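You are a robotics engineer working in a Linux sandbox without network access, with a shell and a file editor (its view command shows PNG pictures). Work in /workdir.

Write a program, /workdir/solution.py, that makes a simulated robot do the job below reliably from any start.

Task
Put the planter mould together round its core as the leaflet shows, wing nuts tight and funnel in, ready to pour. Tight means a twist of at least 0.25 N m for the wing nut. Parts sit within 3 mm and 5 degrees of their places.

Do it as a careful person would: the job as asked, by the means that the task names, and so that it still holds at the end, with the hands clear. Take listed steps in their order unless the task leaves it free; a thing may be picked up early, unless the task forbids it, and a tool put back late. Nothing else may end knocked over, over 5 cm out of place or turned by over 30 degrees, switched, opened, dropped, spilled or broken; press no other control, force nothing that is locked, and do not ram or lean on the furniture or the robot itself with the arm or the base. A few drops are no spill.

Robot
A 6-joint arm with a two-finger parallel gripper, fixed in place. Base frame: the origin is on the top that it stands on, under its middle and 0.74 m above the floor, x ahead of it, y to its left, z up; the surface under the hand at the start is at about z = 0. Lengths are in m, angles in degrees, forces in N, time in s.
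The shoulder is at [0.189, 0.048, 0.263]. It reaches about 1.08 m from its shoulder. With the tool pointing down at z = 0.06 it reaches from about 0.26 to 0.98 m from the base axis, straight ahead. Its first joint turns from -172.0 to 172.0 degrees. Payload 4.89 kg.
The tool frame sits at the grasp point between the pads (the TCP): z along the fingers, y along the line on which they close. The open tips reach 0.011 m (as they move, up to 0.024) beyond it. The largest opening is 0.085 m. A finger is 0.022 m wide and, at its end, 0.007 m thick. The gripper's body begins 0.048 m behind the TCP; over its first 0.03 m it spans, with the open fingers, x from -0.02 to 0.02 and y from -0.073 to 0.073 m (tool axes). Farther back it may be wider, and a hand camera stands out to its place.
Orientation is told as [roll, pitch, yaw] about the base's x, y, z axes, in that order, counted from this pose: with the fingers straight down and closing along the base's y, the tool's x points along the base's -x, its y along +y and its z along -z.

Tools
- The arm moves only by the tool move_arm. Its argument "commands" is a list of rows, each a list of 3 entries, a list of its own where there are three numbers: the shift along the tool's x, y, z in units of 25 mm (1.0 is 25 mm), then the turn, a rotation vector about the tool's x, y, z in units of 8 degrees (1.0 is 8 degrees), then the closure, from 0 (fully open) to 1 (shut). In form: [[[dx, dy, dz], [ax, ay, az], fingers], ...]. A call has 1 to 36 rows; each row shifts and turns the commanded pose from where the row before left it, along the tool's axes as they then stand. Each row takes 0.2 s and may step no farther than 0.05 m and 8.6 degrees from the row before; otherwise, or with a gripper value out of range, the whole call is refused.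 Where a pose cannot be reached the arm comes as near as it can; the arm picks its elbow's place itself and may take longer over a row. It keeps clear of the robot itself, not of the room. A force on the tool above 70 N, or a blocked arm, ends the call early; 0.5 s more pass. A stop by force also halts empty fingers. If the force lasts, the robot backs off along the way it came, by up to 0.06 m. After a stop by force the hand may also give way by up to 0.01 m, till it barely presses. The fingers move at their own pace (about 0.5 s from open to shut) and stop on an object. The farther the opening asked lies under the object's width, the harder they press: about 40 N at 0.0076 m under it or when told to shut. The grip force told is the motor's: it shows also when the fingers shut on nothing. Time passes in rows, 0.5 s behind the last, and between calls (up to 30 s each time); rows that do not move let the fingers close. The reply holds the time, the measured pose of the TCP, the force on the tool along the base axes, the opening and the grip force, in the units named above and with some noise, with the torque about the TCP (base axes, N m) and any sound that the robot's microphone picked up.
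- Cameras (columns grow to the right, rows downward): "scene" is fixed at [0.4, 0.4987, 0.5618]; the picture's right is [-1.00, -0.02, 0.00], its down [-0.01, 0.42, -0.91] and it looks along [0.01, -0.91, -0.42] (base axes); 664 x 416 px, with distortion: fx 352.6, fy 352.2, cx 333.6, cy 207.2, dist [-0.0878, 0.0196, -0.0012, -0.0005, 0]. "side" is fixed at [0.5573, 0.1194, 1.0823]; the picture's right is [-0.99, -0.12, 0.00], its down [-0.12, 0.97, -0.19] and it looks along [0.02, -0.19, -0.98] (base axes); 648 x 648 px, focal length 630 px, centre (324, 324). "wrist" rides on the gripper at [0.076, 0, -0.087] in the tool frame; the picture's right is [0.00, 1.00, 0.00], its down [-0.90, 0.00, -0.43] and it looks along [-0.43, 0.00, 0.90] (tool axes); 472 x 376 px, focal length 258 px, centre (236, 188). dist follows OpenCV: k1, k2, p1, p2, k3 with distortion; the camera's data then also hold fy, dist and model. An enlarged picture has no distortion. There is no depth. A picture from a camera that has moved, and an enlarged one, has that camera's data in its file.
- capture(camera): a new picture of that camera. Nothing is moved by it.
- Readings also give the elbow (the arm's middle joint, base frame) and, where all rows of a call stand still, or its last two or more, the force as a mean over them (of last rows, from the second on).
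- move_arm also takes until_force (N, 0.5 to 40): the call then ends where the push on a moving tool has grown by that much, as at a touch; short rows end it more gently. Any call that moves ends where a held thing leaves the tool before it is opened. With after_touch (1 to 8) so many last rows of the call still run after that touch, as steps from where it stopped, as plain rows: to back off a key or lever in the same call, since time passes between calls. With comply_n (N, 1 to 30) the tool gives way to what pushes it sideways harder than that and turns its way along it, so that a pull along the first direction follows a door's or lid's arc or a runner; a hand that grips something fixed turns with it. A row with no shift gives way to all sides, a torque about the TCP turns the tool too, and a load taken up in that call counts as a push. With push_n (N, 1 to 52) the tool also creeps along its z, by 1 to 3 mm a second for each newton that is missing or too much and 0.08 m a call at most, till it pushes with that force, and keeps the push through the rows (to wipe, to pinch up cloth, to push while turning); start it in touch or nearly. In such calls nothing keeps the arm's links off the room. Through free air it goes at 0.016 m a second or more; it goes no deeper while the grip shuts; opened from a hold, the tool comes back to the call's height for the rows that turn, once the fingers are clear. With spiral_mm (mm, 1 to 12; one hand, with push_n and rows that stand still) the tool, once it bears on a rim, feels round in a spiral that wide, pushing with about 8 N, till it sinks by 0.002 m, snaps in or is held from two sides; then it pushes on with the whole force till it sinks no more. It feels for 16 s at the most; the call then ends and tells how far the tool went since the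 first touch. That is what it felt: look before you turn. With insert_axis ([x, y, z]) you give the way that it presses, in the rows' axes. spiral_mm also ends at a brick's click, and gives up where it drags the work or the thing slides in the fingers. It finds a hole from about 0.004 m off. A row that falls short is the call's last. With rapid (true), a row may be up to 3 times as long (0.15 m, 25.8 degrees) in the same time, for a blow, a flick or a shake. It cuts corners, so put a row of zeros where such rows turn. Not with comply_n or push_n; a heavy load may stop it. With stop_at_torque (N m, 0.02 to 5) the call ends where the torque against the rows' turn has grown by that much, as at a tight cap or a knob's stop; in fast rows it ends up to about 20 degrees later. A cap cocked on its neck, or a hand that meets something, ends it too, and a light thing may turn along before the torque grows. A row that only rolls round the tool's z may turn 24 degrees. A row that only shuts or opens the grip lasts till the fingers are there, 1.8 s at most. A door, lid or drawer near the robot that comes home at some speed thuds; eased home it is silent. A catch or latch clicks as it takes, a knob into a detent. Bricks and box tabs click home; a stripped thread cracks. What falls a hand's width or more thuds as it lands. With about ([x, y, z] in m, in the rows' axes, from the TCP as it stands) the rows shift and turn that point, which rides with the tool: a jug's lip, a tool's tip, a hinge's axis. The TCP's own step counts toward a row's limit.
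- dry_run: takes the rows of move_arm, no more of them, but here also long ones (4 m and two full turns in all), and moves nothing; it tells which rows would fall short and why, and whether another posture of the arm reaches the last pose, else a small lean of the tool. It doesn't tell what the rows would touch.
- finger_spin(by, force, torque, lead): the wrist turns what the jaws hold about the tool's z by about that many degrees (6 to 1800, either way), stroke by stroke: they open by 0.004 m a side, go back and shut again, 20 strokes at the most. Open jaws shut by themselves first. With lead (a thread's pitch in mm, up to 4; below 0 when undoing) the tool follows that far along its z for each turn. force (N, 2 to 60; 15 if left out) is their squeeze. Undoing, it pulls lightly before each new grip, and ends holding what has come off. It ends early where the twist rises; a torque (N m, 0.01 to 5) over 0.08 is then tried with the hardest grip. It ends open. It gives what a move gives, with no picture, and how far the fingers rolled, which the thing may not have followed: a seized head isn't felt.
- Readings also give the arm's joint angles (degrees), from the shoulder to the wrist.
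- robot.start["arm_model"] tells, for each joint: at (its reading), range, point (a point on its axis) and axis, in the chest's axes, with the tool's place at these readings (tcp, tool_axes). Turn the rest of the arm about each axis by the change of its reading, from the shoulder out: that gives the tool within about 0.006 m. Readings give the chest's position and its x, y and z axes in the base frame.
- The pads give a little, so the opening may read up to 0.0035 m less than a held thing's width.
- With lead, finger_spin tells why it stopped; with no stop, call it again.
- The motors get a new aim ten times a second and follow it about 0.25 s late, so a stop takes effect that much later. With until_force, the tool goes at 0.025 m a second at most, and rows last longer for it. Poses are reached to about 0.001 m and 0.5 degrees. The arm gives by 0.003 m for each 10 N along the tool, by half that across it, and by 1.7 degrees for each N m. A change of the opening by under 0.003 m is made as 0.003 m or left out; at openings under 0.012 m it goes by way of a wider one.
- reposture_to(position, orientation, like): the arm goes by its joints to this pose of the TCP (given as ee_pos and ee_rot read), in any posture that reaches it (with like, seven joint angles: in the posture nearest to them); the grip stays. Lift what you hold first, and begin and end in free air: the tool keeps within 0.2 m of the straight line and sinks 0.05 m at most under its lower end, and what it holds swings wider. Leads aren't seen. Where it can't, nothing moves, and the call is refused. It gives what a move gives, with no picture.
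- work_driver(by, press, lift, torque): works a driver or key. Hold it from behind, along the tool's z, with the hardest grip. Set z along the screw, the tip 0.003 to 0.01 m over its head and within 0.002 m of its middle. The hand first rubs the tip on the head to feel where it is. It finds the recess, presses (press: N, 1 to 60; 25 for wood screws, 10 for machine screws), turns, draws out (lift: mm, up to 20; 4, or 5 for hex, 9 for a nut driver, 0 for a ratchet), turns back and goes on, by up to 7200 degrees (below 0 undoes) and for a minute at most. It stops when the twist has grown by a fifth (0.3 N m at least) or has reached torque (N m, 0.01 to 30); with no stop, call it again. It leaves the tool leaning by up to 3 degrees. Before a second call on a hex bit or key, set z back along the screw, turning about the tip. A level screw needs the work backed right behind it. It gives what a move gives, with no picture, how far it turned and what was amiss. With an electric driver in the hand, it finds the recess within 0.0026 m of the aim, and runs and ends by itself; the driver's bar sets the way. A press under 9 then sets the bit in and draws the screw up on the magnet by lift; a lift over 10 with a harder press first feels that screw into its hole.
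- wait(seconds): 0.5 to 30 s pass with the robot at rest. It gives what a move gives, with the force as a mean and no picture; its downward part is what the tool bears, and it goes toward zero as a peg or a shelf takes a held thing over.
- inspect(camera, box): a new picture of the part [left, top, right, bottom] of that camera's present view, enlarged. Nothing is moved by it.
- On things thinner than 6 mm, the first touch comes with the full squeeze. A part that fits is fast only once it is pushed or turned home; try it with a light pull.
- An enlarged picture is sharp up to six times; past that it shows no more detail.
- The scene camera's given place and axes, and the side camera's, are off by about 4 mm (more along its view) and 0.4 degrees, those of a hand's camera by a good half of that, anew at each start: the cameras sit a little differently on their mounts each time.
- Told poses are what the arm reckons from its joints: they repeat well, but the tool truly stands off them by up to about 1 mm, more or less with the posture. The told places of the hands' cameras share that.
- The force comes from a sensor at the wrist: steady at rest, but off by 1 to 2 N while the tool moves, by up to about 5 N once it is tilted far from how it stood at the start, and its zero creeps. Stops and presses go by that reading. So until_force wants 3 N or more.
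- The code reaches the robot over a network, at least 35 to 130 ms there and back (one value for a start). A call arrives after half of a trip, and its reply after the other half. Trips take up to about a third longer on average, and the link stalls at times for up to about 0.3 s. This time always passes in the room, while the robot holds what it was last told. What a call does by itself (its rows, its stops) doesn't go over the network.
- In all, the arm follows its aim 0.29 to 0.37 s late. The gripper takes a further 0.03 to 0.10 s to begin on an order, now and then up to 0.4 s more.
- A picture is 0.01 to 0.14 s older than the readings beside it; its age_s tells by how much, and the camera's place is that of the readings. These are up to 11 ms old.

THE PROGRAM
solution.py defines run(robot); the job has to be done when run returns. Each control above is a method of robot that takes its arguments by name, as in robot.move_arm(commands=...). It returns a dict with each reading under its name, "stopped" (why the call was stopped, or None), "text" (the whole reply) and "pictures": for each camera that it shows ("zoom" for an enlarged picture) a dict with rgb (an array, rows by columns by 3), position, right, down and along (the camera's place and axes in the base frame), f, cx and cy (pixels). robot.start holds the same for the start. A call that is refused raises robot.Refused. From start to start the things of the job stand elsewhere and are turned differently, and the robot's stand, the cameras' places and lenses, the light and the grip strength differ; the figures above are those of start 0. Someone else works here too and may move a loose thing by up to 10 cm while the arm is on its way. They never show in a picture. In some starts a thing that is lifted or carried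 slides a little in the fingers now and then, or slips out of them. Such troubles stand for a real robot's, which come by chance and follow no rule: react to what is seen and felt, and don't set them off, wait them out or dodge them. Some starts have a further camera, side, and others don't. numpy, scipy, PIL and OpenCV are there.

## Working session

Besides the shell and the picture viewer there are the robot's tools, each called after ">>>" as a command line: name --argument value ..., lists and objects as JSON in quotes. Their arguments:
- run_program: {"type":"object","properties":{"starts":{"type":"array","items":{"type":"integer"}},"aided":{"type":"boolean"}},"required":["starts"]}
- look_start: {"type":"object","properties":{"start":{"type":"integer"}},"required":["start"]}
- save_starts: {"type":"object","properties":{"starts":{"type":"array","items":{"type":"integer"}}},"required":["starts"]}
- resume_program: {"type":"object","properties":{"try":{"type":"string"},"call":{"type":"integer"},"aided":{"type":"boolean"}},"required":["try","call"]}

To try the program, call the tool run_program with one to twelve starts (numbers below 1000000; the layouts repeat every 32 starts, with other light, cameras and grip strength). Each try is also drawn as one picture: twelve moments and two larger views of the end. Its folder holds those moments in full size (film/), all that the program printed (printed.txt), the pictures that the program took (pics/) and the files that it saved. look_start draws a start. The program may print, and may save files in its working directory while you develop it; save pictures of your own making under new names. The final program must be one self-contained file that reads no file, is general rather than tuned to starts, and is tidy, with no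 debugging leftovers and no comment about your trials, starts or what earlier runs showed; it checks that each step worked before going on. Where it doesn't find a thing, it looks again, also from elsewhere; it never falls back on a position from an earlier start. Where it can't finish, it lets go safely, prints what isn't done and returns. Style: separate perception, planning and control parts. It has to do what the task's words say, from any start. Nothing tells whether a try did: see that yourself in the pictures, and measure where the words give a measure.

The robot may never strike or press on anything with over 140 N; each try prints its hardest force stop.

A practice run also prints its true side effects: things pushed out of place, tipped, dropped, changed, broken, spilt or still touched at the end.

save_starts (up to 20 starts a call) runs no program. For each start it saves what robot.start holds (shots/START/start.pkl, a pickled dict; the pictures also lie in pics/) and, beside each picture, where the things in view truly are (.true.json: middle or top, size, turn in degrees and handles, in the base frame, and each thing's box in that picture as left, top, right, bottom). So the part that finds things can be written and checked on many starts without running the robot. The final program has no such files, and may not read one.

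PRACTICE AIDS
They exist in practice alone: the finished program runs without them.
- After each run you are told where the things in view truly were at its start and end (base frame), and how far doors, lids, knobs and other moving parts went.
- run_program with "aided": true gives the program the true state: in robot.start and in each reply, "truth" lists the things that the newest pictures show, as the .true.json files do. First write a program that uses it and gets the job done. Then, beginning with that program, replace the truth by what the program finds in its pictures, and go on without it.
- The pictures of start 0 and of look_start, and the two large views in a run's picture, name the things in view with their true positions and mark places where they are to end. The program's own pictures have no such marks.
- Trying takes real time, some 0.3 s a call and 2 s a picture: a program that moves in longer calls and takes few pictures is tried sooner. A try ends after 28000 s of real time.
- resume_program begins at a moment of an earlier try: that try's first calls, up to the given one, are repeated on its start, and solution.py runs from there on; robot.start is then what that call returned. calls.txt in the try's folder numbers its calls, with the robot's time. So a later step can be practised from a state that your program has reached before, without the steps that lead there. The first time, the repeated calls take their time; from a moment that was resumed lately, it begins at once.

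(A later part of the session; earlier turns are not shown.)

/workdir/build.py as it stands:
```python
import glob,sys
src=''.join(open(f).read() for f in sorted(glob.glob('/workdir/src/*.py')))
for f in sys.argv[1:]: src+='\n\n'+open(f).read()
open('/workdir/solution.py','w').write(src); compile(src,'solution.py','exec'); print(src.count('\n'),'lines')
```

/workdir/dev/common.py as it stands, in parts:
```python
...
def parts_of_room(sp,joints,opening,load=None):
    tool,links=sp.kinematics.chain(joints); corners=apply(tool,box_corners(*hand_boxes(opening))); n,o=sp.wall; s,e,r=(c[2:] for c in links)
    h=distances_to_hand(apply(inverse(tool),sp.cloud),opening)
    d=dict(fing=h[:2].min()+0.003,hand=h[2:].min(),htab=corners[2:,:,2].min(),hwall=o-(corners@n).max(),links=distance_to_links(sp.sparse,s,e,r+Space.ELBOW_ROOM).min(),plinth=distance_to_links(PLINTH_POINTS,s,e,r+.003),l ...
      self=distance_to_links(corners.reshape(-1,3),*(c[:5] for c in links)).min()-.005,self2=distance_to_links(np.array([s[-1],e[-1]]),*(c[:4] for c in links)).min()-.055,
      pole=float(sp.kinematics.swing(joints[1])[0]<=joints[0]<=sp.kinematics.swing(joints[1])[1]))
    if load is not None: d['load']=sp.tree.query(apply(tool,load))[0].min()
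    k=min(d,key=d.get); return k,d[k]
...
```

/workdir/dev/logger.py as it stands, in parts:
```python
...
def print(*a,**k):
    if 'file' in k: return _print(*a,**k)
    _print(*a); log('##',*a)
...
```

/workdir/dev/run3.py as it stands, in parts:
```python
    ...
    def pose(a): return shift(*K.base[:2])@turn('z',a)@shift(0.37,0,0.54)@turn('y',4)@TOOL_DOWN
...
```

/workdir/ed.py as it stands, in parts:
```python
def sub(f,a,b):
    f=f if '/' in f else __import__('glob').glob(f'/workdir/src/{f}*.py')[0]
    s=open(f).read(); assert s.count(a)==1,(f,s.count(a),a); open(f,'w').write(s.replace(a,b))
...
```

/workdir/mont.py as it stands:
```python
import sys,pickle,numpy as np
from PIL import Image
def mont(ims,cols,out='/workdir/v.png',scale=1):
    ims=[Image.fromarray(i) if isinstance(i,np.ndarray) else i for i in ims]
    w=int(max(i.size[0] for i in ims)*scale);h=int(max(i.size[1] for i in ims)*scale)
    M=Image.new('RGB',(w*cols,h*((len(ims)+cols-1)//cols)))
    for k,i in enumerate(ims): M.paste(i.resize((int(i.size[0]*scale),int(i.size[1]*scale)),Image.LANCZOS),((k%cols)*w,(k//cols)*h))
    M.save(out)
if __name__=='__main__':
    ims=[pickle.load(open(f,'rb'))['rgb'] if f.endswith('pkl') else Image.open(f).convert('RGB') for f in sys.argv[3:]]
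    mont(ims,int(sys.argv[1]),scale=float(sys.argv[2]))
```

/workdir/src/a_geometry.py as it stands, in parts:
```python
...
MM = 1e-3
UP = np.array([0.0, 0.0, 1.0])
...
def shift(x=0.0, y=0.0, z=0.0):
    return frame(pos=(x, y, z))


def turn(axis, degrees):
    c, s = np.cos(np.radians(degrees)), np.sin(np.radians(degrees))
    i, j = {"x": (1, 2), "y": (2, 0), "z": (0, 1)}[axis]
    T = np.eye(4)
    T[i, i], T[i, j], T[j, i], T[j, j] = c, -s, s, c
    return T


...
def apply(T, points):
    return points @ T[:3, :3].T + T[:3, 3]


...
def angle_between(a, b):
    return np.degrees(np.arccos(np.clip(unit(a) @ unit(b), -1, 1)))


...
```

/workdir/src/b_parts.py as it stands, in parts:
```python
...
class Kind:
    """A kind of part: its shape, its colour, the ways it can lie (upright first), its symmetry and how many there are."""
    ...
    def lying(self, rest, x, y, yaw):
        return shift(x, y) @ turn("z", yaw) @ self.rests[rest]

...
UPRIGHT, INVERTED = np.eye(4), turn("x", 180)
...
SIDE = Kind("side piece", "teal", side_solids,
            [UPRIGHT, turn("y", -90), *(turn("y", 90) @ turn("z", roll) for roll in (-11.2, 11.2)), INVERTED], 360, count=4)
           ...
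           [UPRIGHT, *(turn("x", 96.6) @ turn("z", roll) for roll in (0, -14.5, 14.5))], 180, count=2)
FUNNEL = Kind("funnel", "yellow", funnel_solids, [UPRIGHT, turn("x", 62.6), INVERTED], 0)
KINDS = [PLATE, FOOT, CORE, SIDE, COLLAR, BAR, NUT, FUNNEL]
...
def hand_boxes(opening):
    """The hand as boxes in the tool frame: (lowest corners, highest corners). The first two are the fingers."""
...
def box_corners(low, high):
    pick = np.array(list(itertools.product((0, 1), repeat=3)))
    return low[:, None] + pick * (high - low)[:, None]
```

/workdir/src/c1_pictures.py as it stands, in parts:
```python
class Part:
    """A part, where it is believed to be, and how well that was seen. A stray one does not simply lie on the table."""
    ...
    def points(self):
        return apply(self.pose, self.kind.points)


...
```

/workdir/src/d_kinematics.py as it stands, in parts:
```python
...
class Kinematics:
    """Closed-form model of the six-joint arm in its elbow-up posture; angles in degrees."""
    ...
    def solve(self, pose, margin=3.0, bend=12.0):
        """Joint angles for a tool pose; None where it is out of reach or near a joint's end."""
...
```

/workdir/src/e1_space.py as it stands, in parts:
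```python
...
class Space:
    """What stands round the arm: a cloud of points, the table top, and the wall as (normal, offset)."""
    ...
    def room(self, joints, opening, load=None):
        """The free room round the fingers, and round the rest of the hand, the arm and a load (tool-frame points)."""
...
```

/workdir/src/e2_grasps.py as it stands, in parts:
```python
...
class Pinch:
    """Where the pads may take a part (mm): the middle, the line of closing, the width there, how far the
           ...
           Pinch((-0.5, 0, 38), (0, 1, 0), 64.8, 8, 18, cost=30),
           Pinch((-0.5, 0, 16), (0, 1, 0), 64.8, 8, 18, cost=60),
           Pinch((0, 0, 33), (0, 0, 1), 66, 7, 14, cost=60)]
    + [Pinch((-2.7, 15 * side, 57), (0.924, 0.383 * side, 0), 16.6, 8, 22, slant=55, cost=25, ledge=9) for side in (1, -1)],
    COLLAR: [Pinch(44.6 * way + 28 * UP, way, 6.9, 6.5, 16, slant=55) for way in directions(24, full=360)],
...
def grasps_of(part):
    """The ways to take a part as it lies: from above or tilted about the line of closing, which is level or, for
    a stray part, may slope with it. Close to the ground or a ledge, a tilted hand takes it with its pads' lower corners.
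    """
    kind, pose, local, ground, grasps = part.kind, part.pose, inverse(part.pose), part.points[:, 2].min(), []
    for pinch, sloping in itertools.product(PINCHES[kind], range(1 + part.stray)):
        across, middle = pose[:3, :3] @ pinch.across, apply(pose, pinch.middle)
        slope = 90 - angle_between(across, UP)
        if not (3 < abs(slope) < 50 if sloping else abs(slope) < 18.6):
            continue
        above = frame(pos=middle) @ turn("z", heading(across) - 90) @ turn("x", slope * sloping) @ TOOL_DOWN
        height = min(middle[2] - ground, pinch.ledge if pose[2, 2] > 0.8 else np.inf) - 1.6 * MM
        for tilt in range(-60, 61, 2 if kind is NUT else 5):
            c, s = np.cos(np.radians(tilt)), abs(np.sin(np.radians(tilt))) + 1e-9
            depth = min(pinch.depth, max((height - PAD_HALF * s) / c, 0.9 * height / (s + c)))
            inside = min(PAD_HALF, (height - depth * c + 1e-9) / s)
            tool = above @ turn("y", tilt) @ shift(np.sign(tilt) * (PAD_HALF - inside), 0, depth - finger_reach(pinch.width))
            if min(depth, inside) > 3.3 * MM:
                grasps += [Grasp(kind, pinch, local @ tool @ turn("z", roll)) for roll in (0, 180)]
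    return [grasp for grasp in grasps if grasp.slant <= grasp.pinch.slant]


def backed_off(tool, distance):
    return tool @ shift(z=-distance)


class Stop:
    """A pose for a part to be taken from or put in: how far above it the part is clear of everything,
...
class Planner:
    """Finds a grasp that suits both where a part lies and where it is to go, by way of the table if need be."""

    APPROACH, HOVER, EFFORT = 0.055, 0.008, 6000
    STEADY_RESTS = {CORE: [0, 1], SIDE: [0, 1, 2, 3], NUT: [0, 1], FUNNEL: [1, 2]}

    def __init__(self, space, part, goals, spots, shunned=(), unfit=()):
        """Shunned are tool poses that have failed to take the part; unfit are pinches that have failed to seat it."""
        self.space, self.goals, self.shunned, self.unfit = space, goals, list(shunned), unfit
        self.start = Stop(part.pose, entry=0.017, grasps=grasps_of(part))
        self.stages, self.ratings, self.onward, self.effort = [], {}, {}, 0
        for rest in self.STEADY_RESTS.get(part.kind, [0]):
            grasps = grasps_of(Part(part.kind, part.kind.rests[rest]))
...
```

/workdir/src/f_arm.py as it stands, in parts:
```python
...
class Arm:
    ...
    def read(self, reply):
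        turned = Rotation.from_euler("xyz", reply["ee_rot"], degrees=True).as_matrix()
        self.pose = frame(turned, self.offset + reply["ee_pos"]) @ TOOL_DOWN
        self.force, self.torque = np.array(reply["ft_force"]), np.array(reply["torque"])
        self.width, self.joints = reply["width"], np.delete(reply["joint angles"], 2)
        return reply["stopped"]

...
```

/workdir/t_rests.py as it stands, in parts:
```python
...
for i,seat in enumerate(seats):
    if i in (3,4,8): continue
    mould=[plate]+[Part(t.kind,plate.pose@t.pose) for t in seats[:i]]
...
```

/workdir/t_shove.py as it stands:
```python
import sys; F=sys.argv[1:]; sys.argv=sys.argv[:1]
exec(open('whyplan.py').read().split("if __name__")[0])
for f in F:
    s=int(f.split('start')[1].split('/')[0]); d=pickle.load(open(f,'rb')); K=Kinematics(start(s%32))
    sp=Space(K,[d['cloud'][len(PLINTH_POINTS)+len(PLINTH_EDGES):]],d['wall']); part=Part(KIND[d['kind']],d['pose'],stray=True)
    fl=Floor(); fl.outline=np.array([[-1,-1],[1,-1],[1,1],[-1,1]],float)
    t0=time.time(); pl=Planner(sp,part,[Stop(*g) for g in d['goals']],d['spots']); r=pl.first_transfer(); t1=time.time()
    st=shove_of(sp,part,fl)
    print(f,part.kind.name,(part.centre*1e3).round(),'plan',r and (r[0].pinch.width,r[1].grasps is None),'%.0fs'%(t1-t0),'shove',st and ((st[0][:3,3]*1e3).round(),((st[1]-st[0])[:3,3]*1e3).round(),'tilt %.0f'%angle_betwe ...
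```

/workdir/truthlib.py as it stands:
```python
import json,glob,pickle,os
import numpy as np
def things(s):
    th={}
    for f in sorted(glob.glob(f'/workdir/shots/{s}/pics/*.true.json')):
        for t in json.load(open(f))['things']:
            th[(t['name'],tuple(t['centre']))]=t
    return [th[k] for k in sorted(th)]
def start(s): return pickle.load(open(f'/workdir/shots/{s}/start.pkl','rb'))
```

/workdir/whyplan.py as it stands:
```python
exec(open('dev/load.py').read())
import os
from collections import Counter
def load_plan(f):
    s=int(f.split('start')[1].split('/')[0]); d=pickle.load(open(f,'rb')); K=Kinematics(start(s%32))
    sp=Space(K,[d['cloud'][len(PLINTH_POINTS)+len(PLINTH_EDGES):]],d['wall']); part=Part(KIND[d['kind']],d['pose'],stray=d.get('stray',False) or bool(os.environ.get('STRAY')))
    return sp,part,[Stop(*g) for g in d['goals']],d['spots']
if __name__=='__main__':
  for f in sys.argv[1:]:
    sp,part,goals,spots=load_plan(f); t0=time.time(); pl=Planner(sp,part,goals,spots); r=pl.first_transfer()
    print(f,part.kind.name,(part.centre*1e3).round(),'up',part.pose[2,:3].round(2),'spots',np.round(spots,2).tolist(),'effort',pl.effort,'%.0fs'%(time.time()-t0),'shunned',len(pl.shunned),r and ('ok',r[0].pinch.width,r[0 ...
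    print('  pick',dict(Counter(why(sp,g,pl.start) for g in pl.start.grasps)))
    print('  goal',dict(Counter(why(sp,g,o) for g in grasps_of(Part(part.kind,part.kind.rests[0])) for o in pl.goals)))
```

```bash
cd /workdir; cat > t_why2.py <<'E'
import sys; F=sys.argv[1:]; sys.argv=sys.argv[:1]
exec(open('whyplan.py').read().split("if __name__")[0])
def why2(sp,g,stop):
    tool,opening=stop.pose@g.tool,g.pinch.opening
    h=apply(tool,box_corners(*hand_boxes(opening)))[...,2]
    if h[:2].min()<MM or h[2:].min()<4*MM: return 'table'
    poses=[tool,shift(z=stop.entry+.008)@tool,backed_off(tool,.02),backed_off(tool,.055)]
    Q=[sp.kinematics.solve(p,6) for p in poses]
    if any(q is None for q in Q): return 'ik'
    for i,(q,w) in enumerate([(Q[0],g.pinch.width)]+[(q,opening) for q in Q]):
        f,r=sp.room(q,w)
        if f<.9*MM: return 'fing%d'%i
        if r<4*MM: return parts_of_room(sp,q,w)[0]+str(i)
    return 'ok' if g.fits else 'fits'
for f in F:
    sp,part,goals,spots=load_plan(f); part.stray=bool(os.environ.get('STRAY'))
    pl=Planner(sp,part,goals,spots)
    print(f,(part.centre*1e3).round(),'axis',part.pose[:3,2].round(2),'x',part.pose[:3,0].round(2),'low %.1f'%(part.points[:,2].min()*1e3),'stray',part.stray)
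    R={}
    for g in pl.start.grasps:
        t=part.pose@g.tool
        R.setdefault((round(g.pinch.width*1e3),round(g.pinch.cost),why2(sp,g,pl.start)),[]).append((int(angle_between(t[:3,2],-UP)),int(g.slant)))
    for k in sorted(R): print('  ',k,len(R[k]),'tilt',min(a for a,b in R[k]),max(a for a,b in R[k]),'slant',min(b for a,b in R[k]),max(b for a,b in R[k]))
E
python3 t_why2.py runs/025_start62/plan160.pkl runs/025_start36/plan134.pkl runs/025_start36/plan129.pkl; STRAY=1 python3 t_why2.py runs/025_start62/plan160.pkl runs/025_start36/plan134.pkl; ls runs/025_start51/plan*
```

```text
runs/025_start62/plan160.pkl [ 514. -710.    8.] axis [ 0.67 -0.73 -0.11] x [0.73 0.64 0.25] low -0.4 stray False
   (42, 0, 'hand0') 14 tilt 0 11 slant 84 96
   (42, 0, 'ik') 41 tilt 14 59 slant 36 82
   (42, 0, 'links0') 53 tilt 1 59 slant 98 156
   (42, 0, 'table') 14 tilt 48 59 slant 36 156
   (42, 48, 'hand0') 21 tilt 0 11 slant 84 96
   (42, 48, 'ik') 117 tilt 0 59 slant 37 152
   (42, 48, 'links0') 78 tilt 1 59 slant 82 154
   (42, 48, 'table') 28 tilt 48 59 slant 37 154
runs/025_start36/plan134.pkl [ 378. -745.    7.] axis [-0.74 -0.66 -0.12] x [ 0.61 -0.74  0.27] low -1.2 stray False
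   (42, 0, 'fing0') 102 tilt 0 59 slant 49 157
   (42, 0, 'ik') 6 tilt 50 59 slant 37 47
   (42, 0, 'table') 14 tilt 48 59 slant 37 157
   (42, 48, 'fing0') 197 tilt 0 59 slant 39 155
   (42, 48, 'ik') 19 tilt 36 59 slant 38 61
   (42, 48, 'table') 28 tilt 48 59 slant 38 155
runs/025_start36/plan129.pkl [ 429. -776.    8.] axis [-0.78 -0.62 -0.11] x [ 0.62 -0.74 -0.27] low -0.7 stray False
   (42, 0, 'fing0') 87 tilt 0 59 slant 64 156
   (42, 0, 'ik') 21 tilt 34 59 slant 36 62
   (42, 0, 'table') 14 tilt 47 59 slant 36 156
   (42, 48, 'fing0') 180 tilt 0 59 slant 43 154
   (42, 48, 'ik') 36 tilt 21 59 slant 37 74
   (42, 48, 'table') 28 tilt 47 59 slant 37 154
runs/025_start62/plan160.pkl [ 514. -710.    8.] axis [ 0.67 -0.73 -0.11] x [0.73 0.64 0.25] low -0.4 stray True
   (42, 0, 'hand0') 14 tilt 0 11 slant 84 96
   (42, 0, 'ik') 41 tilt 14 59 slant 36 82
   (42, 0, 'links0') 53 tilt 1 59 slant 98 156
   (42, 0, 'table') 136 tilt 14 61 slant 36 156
   (42, 48, 'hand0') 21 tilt 0 11 slant 84 96
   (42, 48, 'ik') 117 tilt 0 59 slant 37 152
   (42, 48, 'links0') 78 tilt 1 59 slant 82 154
   (42, 48, 'table') 272 tilt 12 61 slant 35 156
runs/025_start36/plan134.pkl [ 378. -745.    7.] axis [-0.74 -0.66 -0.12] x [ 0.61 -0.74  0.27] low -1.2 stray True
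   (42, 0, 'fing0') 102 tilt 0 59 slant 49 157
   (42, 0, 'ik') 6 tilt 50 59 slant 37 47
   (42, 0, 'table') 136 tilt 15 61 slant 37 157
   (42, 48, 'fing0') 197 tilt 0 59 slant 39 155
   (42, 48, 'ik') 19 tilt 36 59 slant 38 61
   (42, 48, 'table') 272 tilt 14 61 slant 35 157
runs/025_start51/plan130.pkl
runs/025_start51/plan134.pkl
runs/025_start51/plan138.pkl
runs/025_start51/plan142.pkl
runs/025_start51/plan169.pkl
runs/025_start51/plan173.pkl
runs/025_start51/plan177.pkl
runs/025_start51/plan181.pkl
runs/025_start51/plan185.pkl
runs/025_start51/plan189.pkl
runs/025_start51/plan193.pkl
runs/025_start51/plan197.pkl
runs/025_start51/plan201.pkl
runs/025_start51/plan205.pkl
```

```bash
cd /workdir; python3 - <<'E'
from truthlib import *
for t in things(30): print(t['name'],[round(v,3) for v in t['centre']],t.get('yaw'),t.get('tilt'),[round(v,3) for v in t['size']])
E
grep -E "leaflet|wing" runs/025_start62/log.txt | grep -v observed | head -20 | cut -c1-200; ls runs/025_start62 | head -20; ls runs/022_start30/ | head -5; grep -E "plan|##" runs/022_start30/log.txt | cut -c1-150 | tail -12
```

```text
clamp bar [0.383, -0.57, 0.007] -94.0 0 [0.196, 0.034, 0.014]
clamping plate [0.182, -0.535, 0.066] 11.0 0 [0.22, 0.15, 0.133]
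collar [0.367, -0.28, 0.017] -83.0 0 [0.096, 0.096, 0.034]
core [0.429, -0.174, 0.03] 94.0 0 [0.038, 0.038, 0.06]
foot piece [0.241, -0.26, 0.017] -98.0 0 [0.1, 0.1, 0.033]
leaflet [0.543, -0.451, 0.133] -90.0 0 [0.42, 0.193, 0.265]
side piece [0.085, -0.764, 0.033] 119.0 0 [0.046, 0.046, 0.066]
side piece [0.271, -0.849, 0.033] 2.0 0 [0.046, 0.046, 0.066]
side piece [0.315, -0.747, 0.033] -46.0 0 [0.046, 0.046, 0.066]
side piece [0.398, -0.871, 0.033] 31.0 0 [0.046, 0.046, 0.066]
sprue funnel [0.106, -0.36, 0.024] -87.0 0 [0.052, 0.052, 0.048]
wing nut [0.223, -0.732, 0.008] 39.0 97 [0.042, 0.019, 0.023]
wing nut [0.514, -0.709, 0.008] 41.0 96 [0.042, 0.019, 0.023]
   9    16    2 leaflet leaf@540,-452,132 y-90 r0 wall 0.4 0.636 ['o001', 'o002', 'o003']
  21    22   10   rec o013 0.41 wing@381,-184,8 y-136 r3 like 0.87
  22    22   11   rec o014 0.72 wing@222,-733,8 y39 r1 like 0.85
  23    22   12   rec o015 0.70 wing@512,-710,8 y41 r3 like 0.89
  37    54   16   rec - 0.09 wing@378,-183,8 y-111 r3 like 0.47
  41    54   17   rec - 0.00 wing@376,-484,12 y87 r0 like 0.00
  45    61   19   rec - 0.15 wing@344,-143,8 y57 r3 like 0.58
  59    99   26 leaflet leaf@540,-453,132 y-90 r0 wall 0.0 0.638 
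  63   102   28   rec - 0.10 wing@343,-184,8 y117 r2 like 0.51
  86   141   31   rec - 0.08 wing@335,-159,8 y-89 r1 like 0.54
 265   437   70   rec - 0.10 wing@381,-147,12 y120 r0 like 0.55
 300   495   76   fit o103 observe wing 0.69/0.73  [ 0.3 -0.1 -0.   0.  -0.1  0. ]
 325   533   79   fit o113 observe wing 0.90  [ 0.4  0.  -0.  -0.1  0.1 -0.1]
 444   718   98 == ADVANCE wing nut
 447   720   99   rec o149 0.78 wing@222,-733,8 y38 r1 like 0.94
 450   726  101   fit o151 pick wing 0.80/0.78  [-0.2  0.7 -0.5 -0.7  0.8  0.3]
 462   749  102   fit o152 held wing 0.75/0.76  [ 0.1 -0.6  0.2 -1.2  1.2  0. ]
 564   920  104 == ADVANCE wing nut
 568   925  106   rec o159 0.77 wing@514,-710,8 y41 r3 like 0.93
 568   925  106 == ADVANCE wing nut
calls.txt
film
film.png
log.txt
o001_survey.jpg
o001_survey.pkl
o002_survey.jpg
o002_survey.pkl
o003_survey.jpg
o003_survey.pkl
o004_rec.jpg
o004_rec.pkl
o005_locate_mould.jpg
o005_locate_mould.pkl
o006_rec.jpg
o006_rec.pkl
o007_rec.jpg
o007_rec.pkl
o008_rec.jpg
o008_rec.pkl
calls.txt
film
film.png
log.txt
o001_survey.jpg
 251   402   54 ## Trying again: there is no way to take the collar.
 253   406   56  plan NONE 978
 253   406   56 ## Trying again: there is no way to take the collar.
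 255   410   59  plan NONE 977
 255   410   59 ## Trying again: there is no way to take the collar.
 257   420   61  plan NONE 956
 257   420   61 ## Trying again: there is no way to take the collar.
 259   426   64  plan NONE 954
 259   426   64 ## Trying again: there is no way to take the collar.
 261   430   66  plan NONE 943
 261   430   66 ## Trying again: there is no way to take the collar.
 261   430   66 ## Stopped: too many attempts failed. Not in place: collar, clamp bar, wing nut, wing nut, funnel.
```

```bash
cd /workdir; python3 - <<'E'
from PIL import Image
import glob
print(glob.glob('runs/025_start62/o15[89]*.jpg'), glob.glob('runs/025_start62/o160*.jpg'))
E
ls shots/30/ shots/30/pics 2>/dev/null | head; python3 mont.py 2 1 shots/30/pics/*scene.png runs/025_start62/o160_*.jpg
```

```text
['runs/025_start62/o158_rec.jpg', 'runs/025_start62/o159_rec.jpg'] ['runs/025_start62/o160_wide.jpg']
shots/30/:
pics
start.pkl

shots/30/pics:
000_scene.json
000_scene.png
000_scene.true.json
000_side.json
000_side.png
```

View /workdir/v.png

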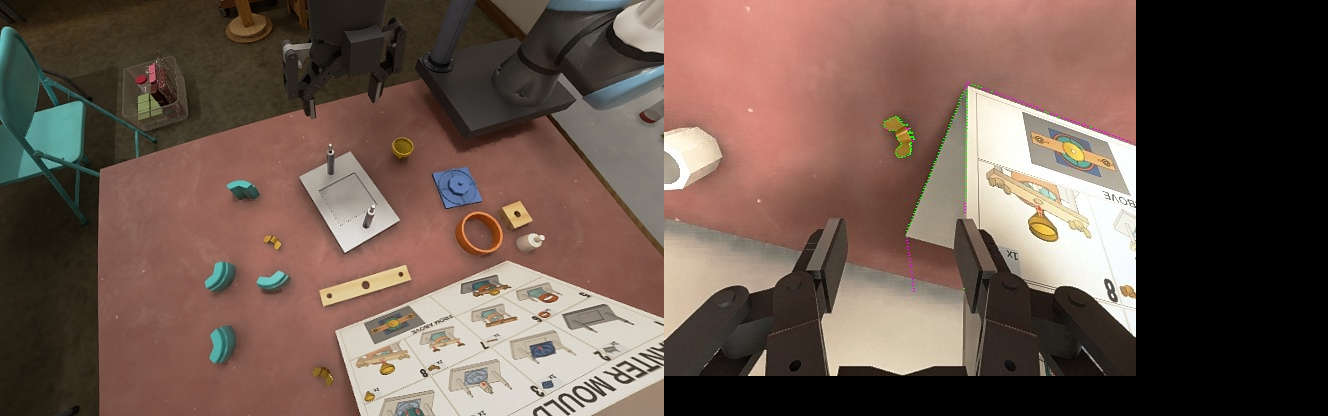

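```bash
cd /workdir
python3 - <<'E'
from ed import *
sub('e2',"part.points[:, 2].min(), []","max(0, part.points[:, 2].min()), []")
sub('b_',"FUNNEL = Kind(\"funnel\", \"yellow\", funnel_solids, [UPRIGHT, turn(\"x\", 62.6), INVERTED], 0)","FUNNEL = Kind(\"funnel\", \"yellow\", funnel_solids, [UPRIGHT, turn(\"x\", 62.6), INVERTED, turn(\"x\", 90)], 0)")
sub('e2',"FUNNEL: [1, 2]}","FUNNEL: [1, 3]}")
E
cat ed.py; timeout 550 python3 t_rests.py 0; timeout 100 python3 t_shove.py runs/025_start62/plan160.pkl runs/025_start36/plan1{29,34,78,86}.pkl runs/025_start51/plan{130,169,205}.pkl
```

```text
def sub(f,a,b):
    f=f if '/' in f else __import__('glob').glob(f'/workdir/src/{f}*.py')[0]
    s=open(f).read(); assert s.count(a)==1,(f,s.count(a),a); open(f,'w').write(s.replace(a,b))
def between(f,a,b,new):
    f=f if '/' in f else __import__('glob').glob(f'/workdir/src/{f}*.py')[0]
    s=open(f).read(); i=s.index(a); j=s.index(b,i) if b else len(s); open(f,'w').write(s[:i]+new+s[j:])
0 foot piece rest 0 w50:0>0 |w50:0>0 |w50:0>0 
1 core rest 0 w12:0>0 |w12:0>0 |w12:0>0 
1 core rest 1 w35:35>59 |w35:35>59 |w35:35>59 
2 side piece rest 0 w19:0>0 |w19:0>0 |w19:0>0 
2 side piece rest 1 w65:35>55 w19:0>0 |w65:35>55 w19:0>0 |w65:35>55 w19:0>0 
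2 side piece rest 2 w65:0>0 w65:30>60 w19:0>0 |w65:35>55 w19:0>0 |w65:0>0 w65:30>60 w19:0>0 
2 side piece rest 3 w65:35>55 w19:0>0 |w65:35>55 w19:0>0 |w65:35>55 w19:0>0 
2 side piece rest 4 NONE|NONE|NONE
5 side piece rest 0 w19:0>0 |w19:0>0 |w19:0>0 
5 side piece rest 1 w65:35>55 w19:0>0 |w65:35>55 w19:0>0 |w65:0>0 w65:30>60 w19:0>0 
5 side piece rest 2 w65:0>0 w65:25>65 w19:0>0 |w65:35>55 w19:0>0 |w65:0>0 w65:35>55 w19:0>0 
5 side piece rest 3 w65:55>35 w19:0>0 |w65:0>0 w65:35>55 w19:0>0 |w65:45>45 w19:0>0 
5 side piece rest 4 NONE|NONE|NONE
6 collar rest 0 w7:0>0 |w7:0>0 |w7:0>0 
6 collar rest 1 NONE|w7:55>35 w7:0>0 |w7:55>35 w7:0>0 
7 clamp bar rest 0 w34:0>0 |w34:0>0 |w34:0>0 
7 clamp bar rest 1 NONE|NONE|NONE
9 wing nut rest 0 w42:0>0 |w42:0>0 |w42:0>0 
9 wing nut rest 1 w42:22>75 |w42:30>67 |w42:22>75 
9 wing nut rest 2 w42:24>73 |w42:24>73 |w42:24>73 
9 wing nut rest 3 w42:22>75 |w42:22>75 |w42:14>83 
10 funnel rest 0 w52:0>0 |w52:0>0 |w52:0>0 
10 funnel rest 1 w52:40>23 |w52:25>38 |w52:25>38 
10 funnel rest 2 w52:35>55 w52:25>65 |w52:35>55 w52:35>55 |w52:35>55 w52:35>55 
10 funnel rest 3 w52:55>35 |w52:35>55 |w52:35>55 
runs/025_start62/plan160.pkl wing nut [ 514. -710.    8.] plan None 0s shove (array([ 548., -717.,   33.]), array([-69.,   0.,   0.]), 'tilt 20') 0s
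runs/025_start36/plan129.pkl wing nut [ 429. -776.    8.] plan (0.042, True) 1s shove (array([ 455., -791.,   34.]), array([-60.,  34.,   0.]), 'tilt 0') 0s
runs/025_start36/plan134.pkl wing nut [ 378. -745.    7.] plan (0.042, True) 1s shove (array([ 411., -745.,   34.]), array([-69.,   0.,   0.]), 'tilt 0') 0s
runs/025_start36/plan178.pkl wing nut [  41. -564.   10.] plan None 1s shove (array([  34., -614.,   32.]), array([ 0., 69.,  0.]), 'tilt 35') 4s
runs/025_start36/plan186.pkl wing nut [  28. -551.   11.] plan (0.0178, True) 1s shove (array([  49., -558.,   33.]), array([-67., -18.,   0.]), 'tilt 35') 0s
runs/025_start51/plan130.pkl wing nut [ 193. -276.   12.] plan (0.0178, False) 1s shove (array([ 178., -268.,   37.]), array([ 60., -35.,   0.]), 'tilt 20') 0s
runs/025_start51/plan169.pkl funnel [ 284. -243.   25.] plan (0.052000000000000005, False) 0s shove (array([ 251., -234.,   51.]), array([ 67., -18.,   0.]), 'tilt 0') 0s
runs/025_start51/plan205.pkl funnel [ 213. -209.   25.] plan (0.0146, False) 1s shove (array([ 188., -203.,   50.]), array([ 67., -18.,   0.]), 'tilt 20') 0s
```

```bash
cd /workdir; cat > t_inv.py <<'E'
import sys; sys.argv=sys.argv[:1]
exec(open('t_why2.py').read().split("for f in F")[0])
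exec(open('t_plan.py').read().split('for s in (map')[0].split('Counter\n')[1])
K=Kinematics(start(0)); sp=Space(K,[],(np.array([1.,0,0]),5.))
for rest in (4,1,2):
  part=Part(SIDE,SIDE.lying(rest,0.55,0,30)); st=Stop(part.pose,0.017); R={}
  for g in grasps_of(part):
    t=part.pose@g.tool
    R.setdefault((round(g.pinch.width*1e3),round(g.pinch.middle[2]*1e3),why2(sp,g,st)),[]).append((int(angle_between(t[:3,2],-UP)),int(g.slant)))
  print(rest)
  for k in sorted(R): print('  ',k,len(R[k]),'tilt',min(a for a,b in R[k]),max(a for a,b in R[k]),'slant',min(b for a,b in R[k]),max(b for a,b in R[k]))
part=Part(SIDE,SIDE.lying(4,0.55,0,30)); R={}
for g in grasps_of(part):
  if not g.fits: continue
  for rest in (1,2):
    for yaw in range(0,360,30):
      st=Stop(SIDE.lying(rest,.55,0,yaw)); t=st.pose@g.tool; a=int(angle_between(t[:3,2],-UP))
      if a<=65: R.setdefault((round(g.pinch.middle[2]*1e3),rest,why2(sp,g,st)),[]).append(a)
for k in sorted(R): print(k,len(R[k]),min(R[k]),max(R[k]))
E
python3 t_inv.py
```

```text
4
   (65, 16, 'ok') 48 tilt 0 59 slant 120 180
   (65, 16, 'plinth0') 2 tilt 59 59 slant 120 120
   (65, 38, 'fits') 30 tilt 0 34 slant 145 180
   (65, 38, 'ok') 15 tilt 40 59 slant 120 140
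   (65, 38, 'plinth0') 1 tilt 59 59 slant 120 120
   (65, 38, 'table') 4 tilt 54 59 slant 120 125
1
   (65, 16, 'ok') 43 tilt 0 59 slant 35 150
   (65, 16, 'plinth3') 1 tilt 59 59 slant 30 30
   (65, 16, 'table') 6 tilt 50 59 slant 30 150
   (65, 38, 'fits') 2 tilt 54 59 slant 145 150
   (65, 38, 'ok') 40 tilt 0 50 slant 40 140
   (65, 38, 'plinth0') 2 tilt 54 59 slant 30 35
   (65, 38, 'table') 6 tilt 50 59 slant 30 150
   (66, 33, 'ok') 44 tilt 0 59 slant 89 90
   (66, 33, 'table') 6 tilt 50 59 slant 89 90
2
   (65, 16, 'fits') 5 tilt 45 59 slant 30 45
   (65, 16, 'ok') 37 tilt 0 49 slant 50 140
   (65, 16, 'plinth0') 2 tilt 55 59 slant 145 150
   (65, 16, 'table') 6 tilt 49 59 slant 30 150
   (65, 38, 'fits') 4 tilt 45 55 slant 135 145
   (65, 38, 'ok') 39 tilt 0 59 slant 30 130
   (65, 38, 'plinth0') 1 tilt 59 59 slant 150 150
   (65, 38, 'table') 6 tilt 49 59 slant 30 150
   (66, 33, 'fits') 2 tilt 54 59 slant 89 89
   (66, 33, 'ok') 42 tilt 0 59 slant 90 90
   (66, 33, 'table') 6 tilt 50 59 slant 89 90
(16, 1, 'fing0') 111 30 60
(16, 1, 'ik') 9 30 60
(16, 1, 'table') 72 45 65
(16, 2, 'table') 192 31 65
(38, 1, 'fing0') 90 30 50
(38, 1, 'ik') 6 30 40
(38, 1, 'table') 24 45 50
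(38, 2, 'table') 120 31 50
```

```bash
cd /workdir; python3 - <<'E'
from ed import *
sub('e2',"           Pinch((-0.5, 0, 16), (0, 1, 0), 64.8, 8, 18, cost=60),\n","           Pinch((-0.5, 0, 16), (0, 1, 0), 64.8, 8, 18, cost=60),\n           Pinch((-0.5, 0, 22), (0, 1, 0), 64.8, 4.5, 18, cost=90),\n")
E
sed -i 's/if i in (3,4,8): continue/if i in (3,4,8) or (len(sys.argv)>2 and str(i) not in sys.argv[2:]): continue/' t_rests.py; timeout 550 python3 t_rests.py 0 2 6; python3 build.py dev/logger.py; python3 -c "print([(s,s%32) for s in (1022,1028)])"
```

```text
2 side piece rest 0 w19:0>0 |w19:0>0 |w19:0>0 
2 side piece rest 1 w65:0>0 w65:30>60 w19:0>0 |w65:35>55 w19:0>0 |w65:45>45 w19:0>0 
2 side piece rest 2 w65:35>55 w19:0>0 |w65:0>0 w65:30>60 w19:0>0 |w65:0>0 w65:35>55 w19:0>0 
2 side piece rest 3 w65:55>35 w19:0>0 |w65:35>55 w19:0>0 |w65:0>0 w65:35>55 w19:0>0 
2 side piece rest 4 w65:35>55 w65:35>55 w19:0>0 |w65:55>35 w65:30>60 w19:0>0 |w65:35>55 w65:35>55 w19:0>0 
6 collar rest 0 w7:0>0 |w7:0>0 |w7:0>0 
6 collar rest 1 w7:55>35 w7:0>0 |w7:55>35 w7:0>0 |NONE
2489 lines
[(1022, 30), (1028, 4)]
```

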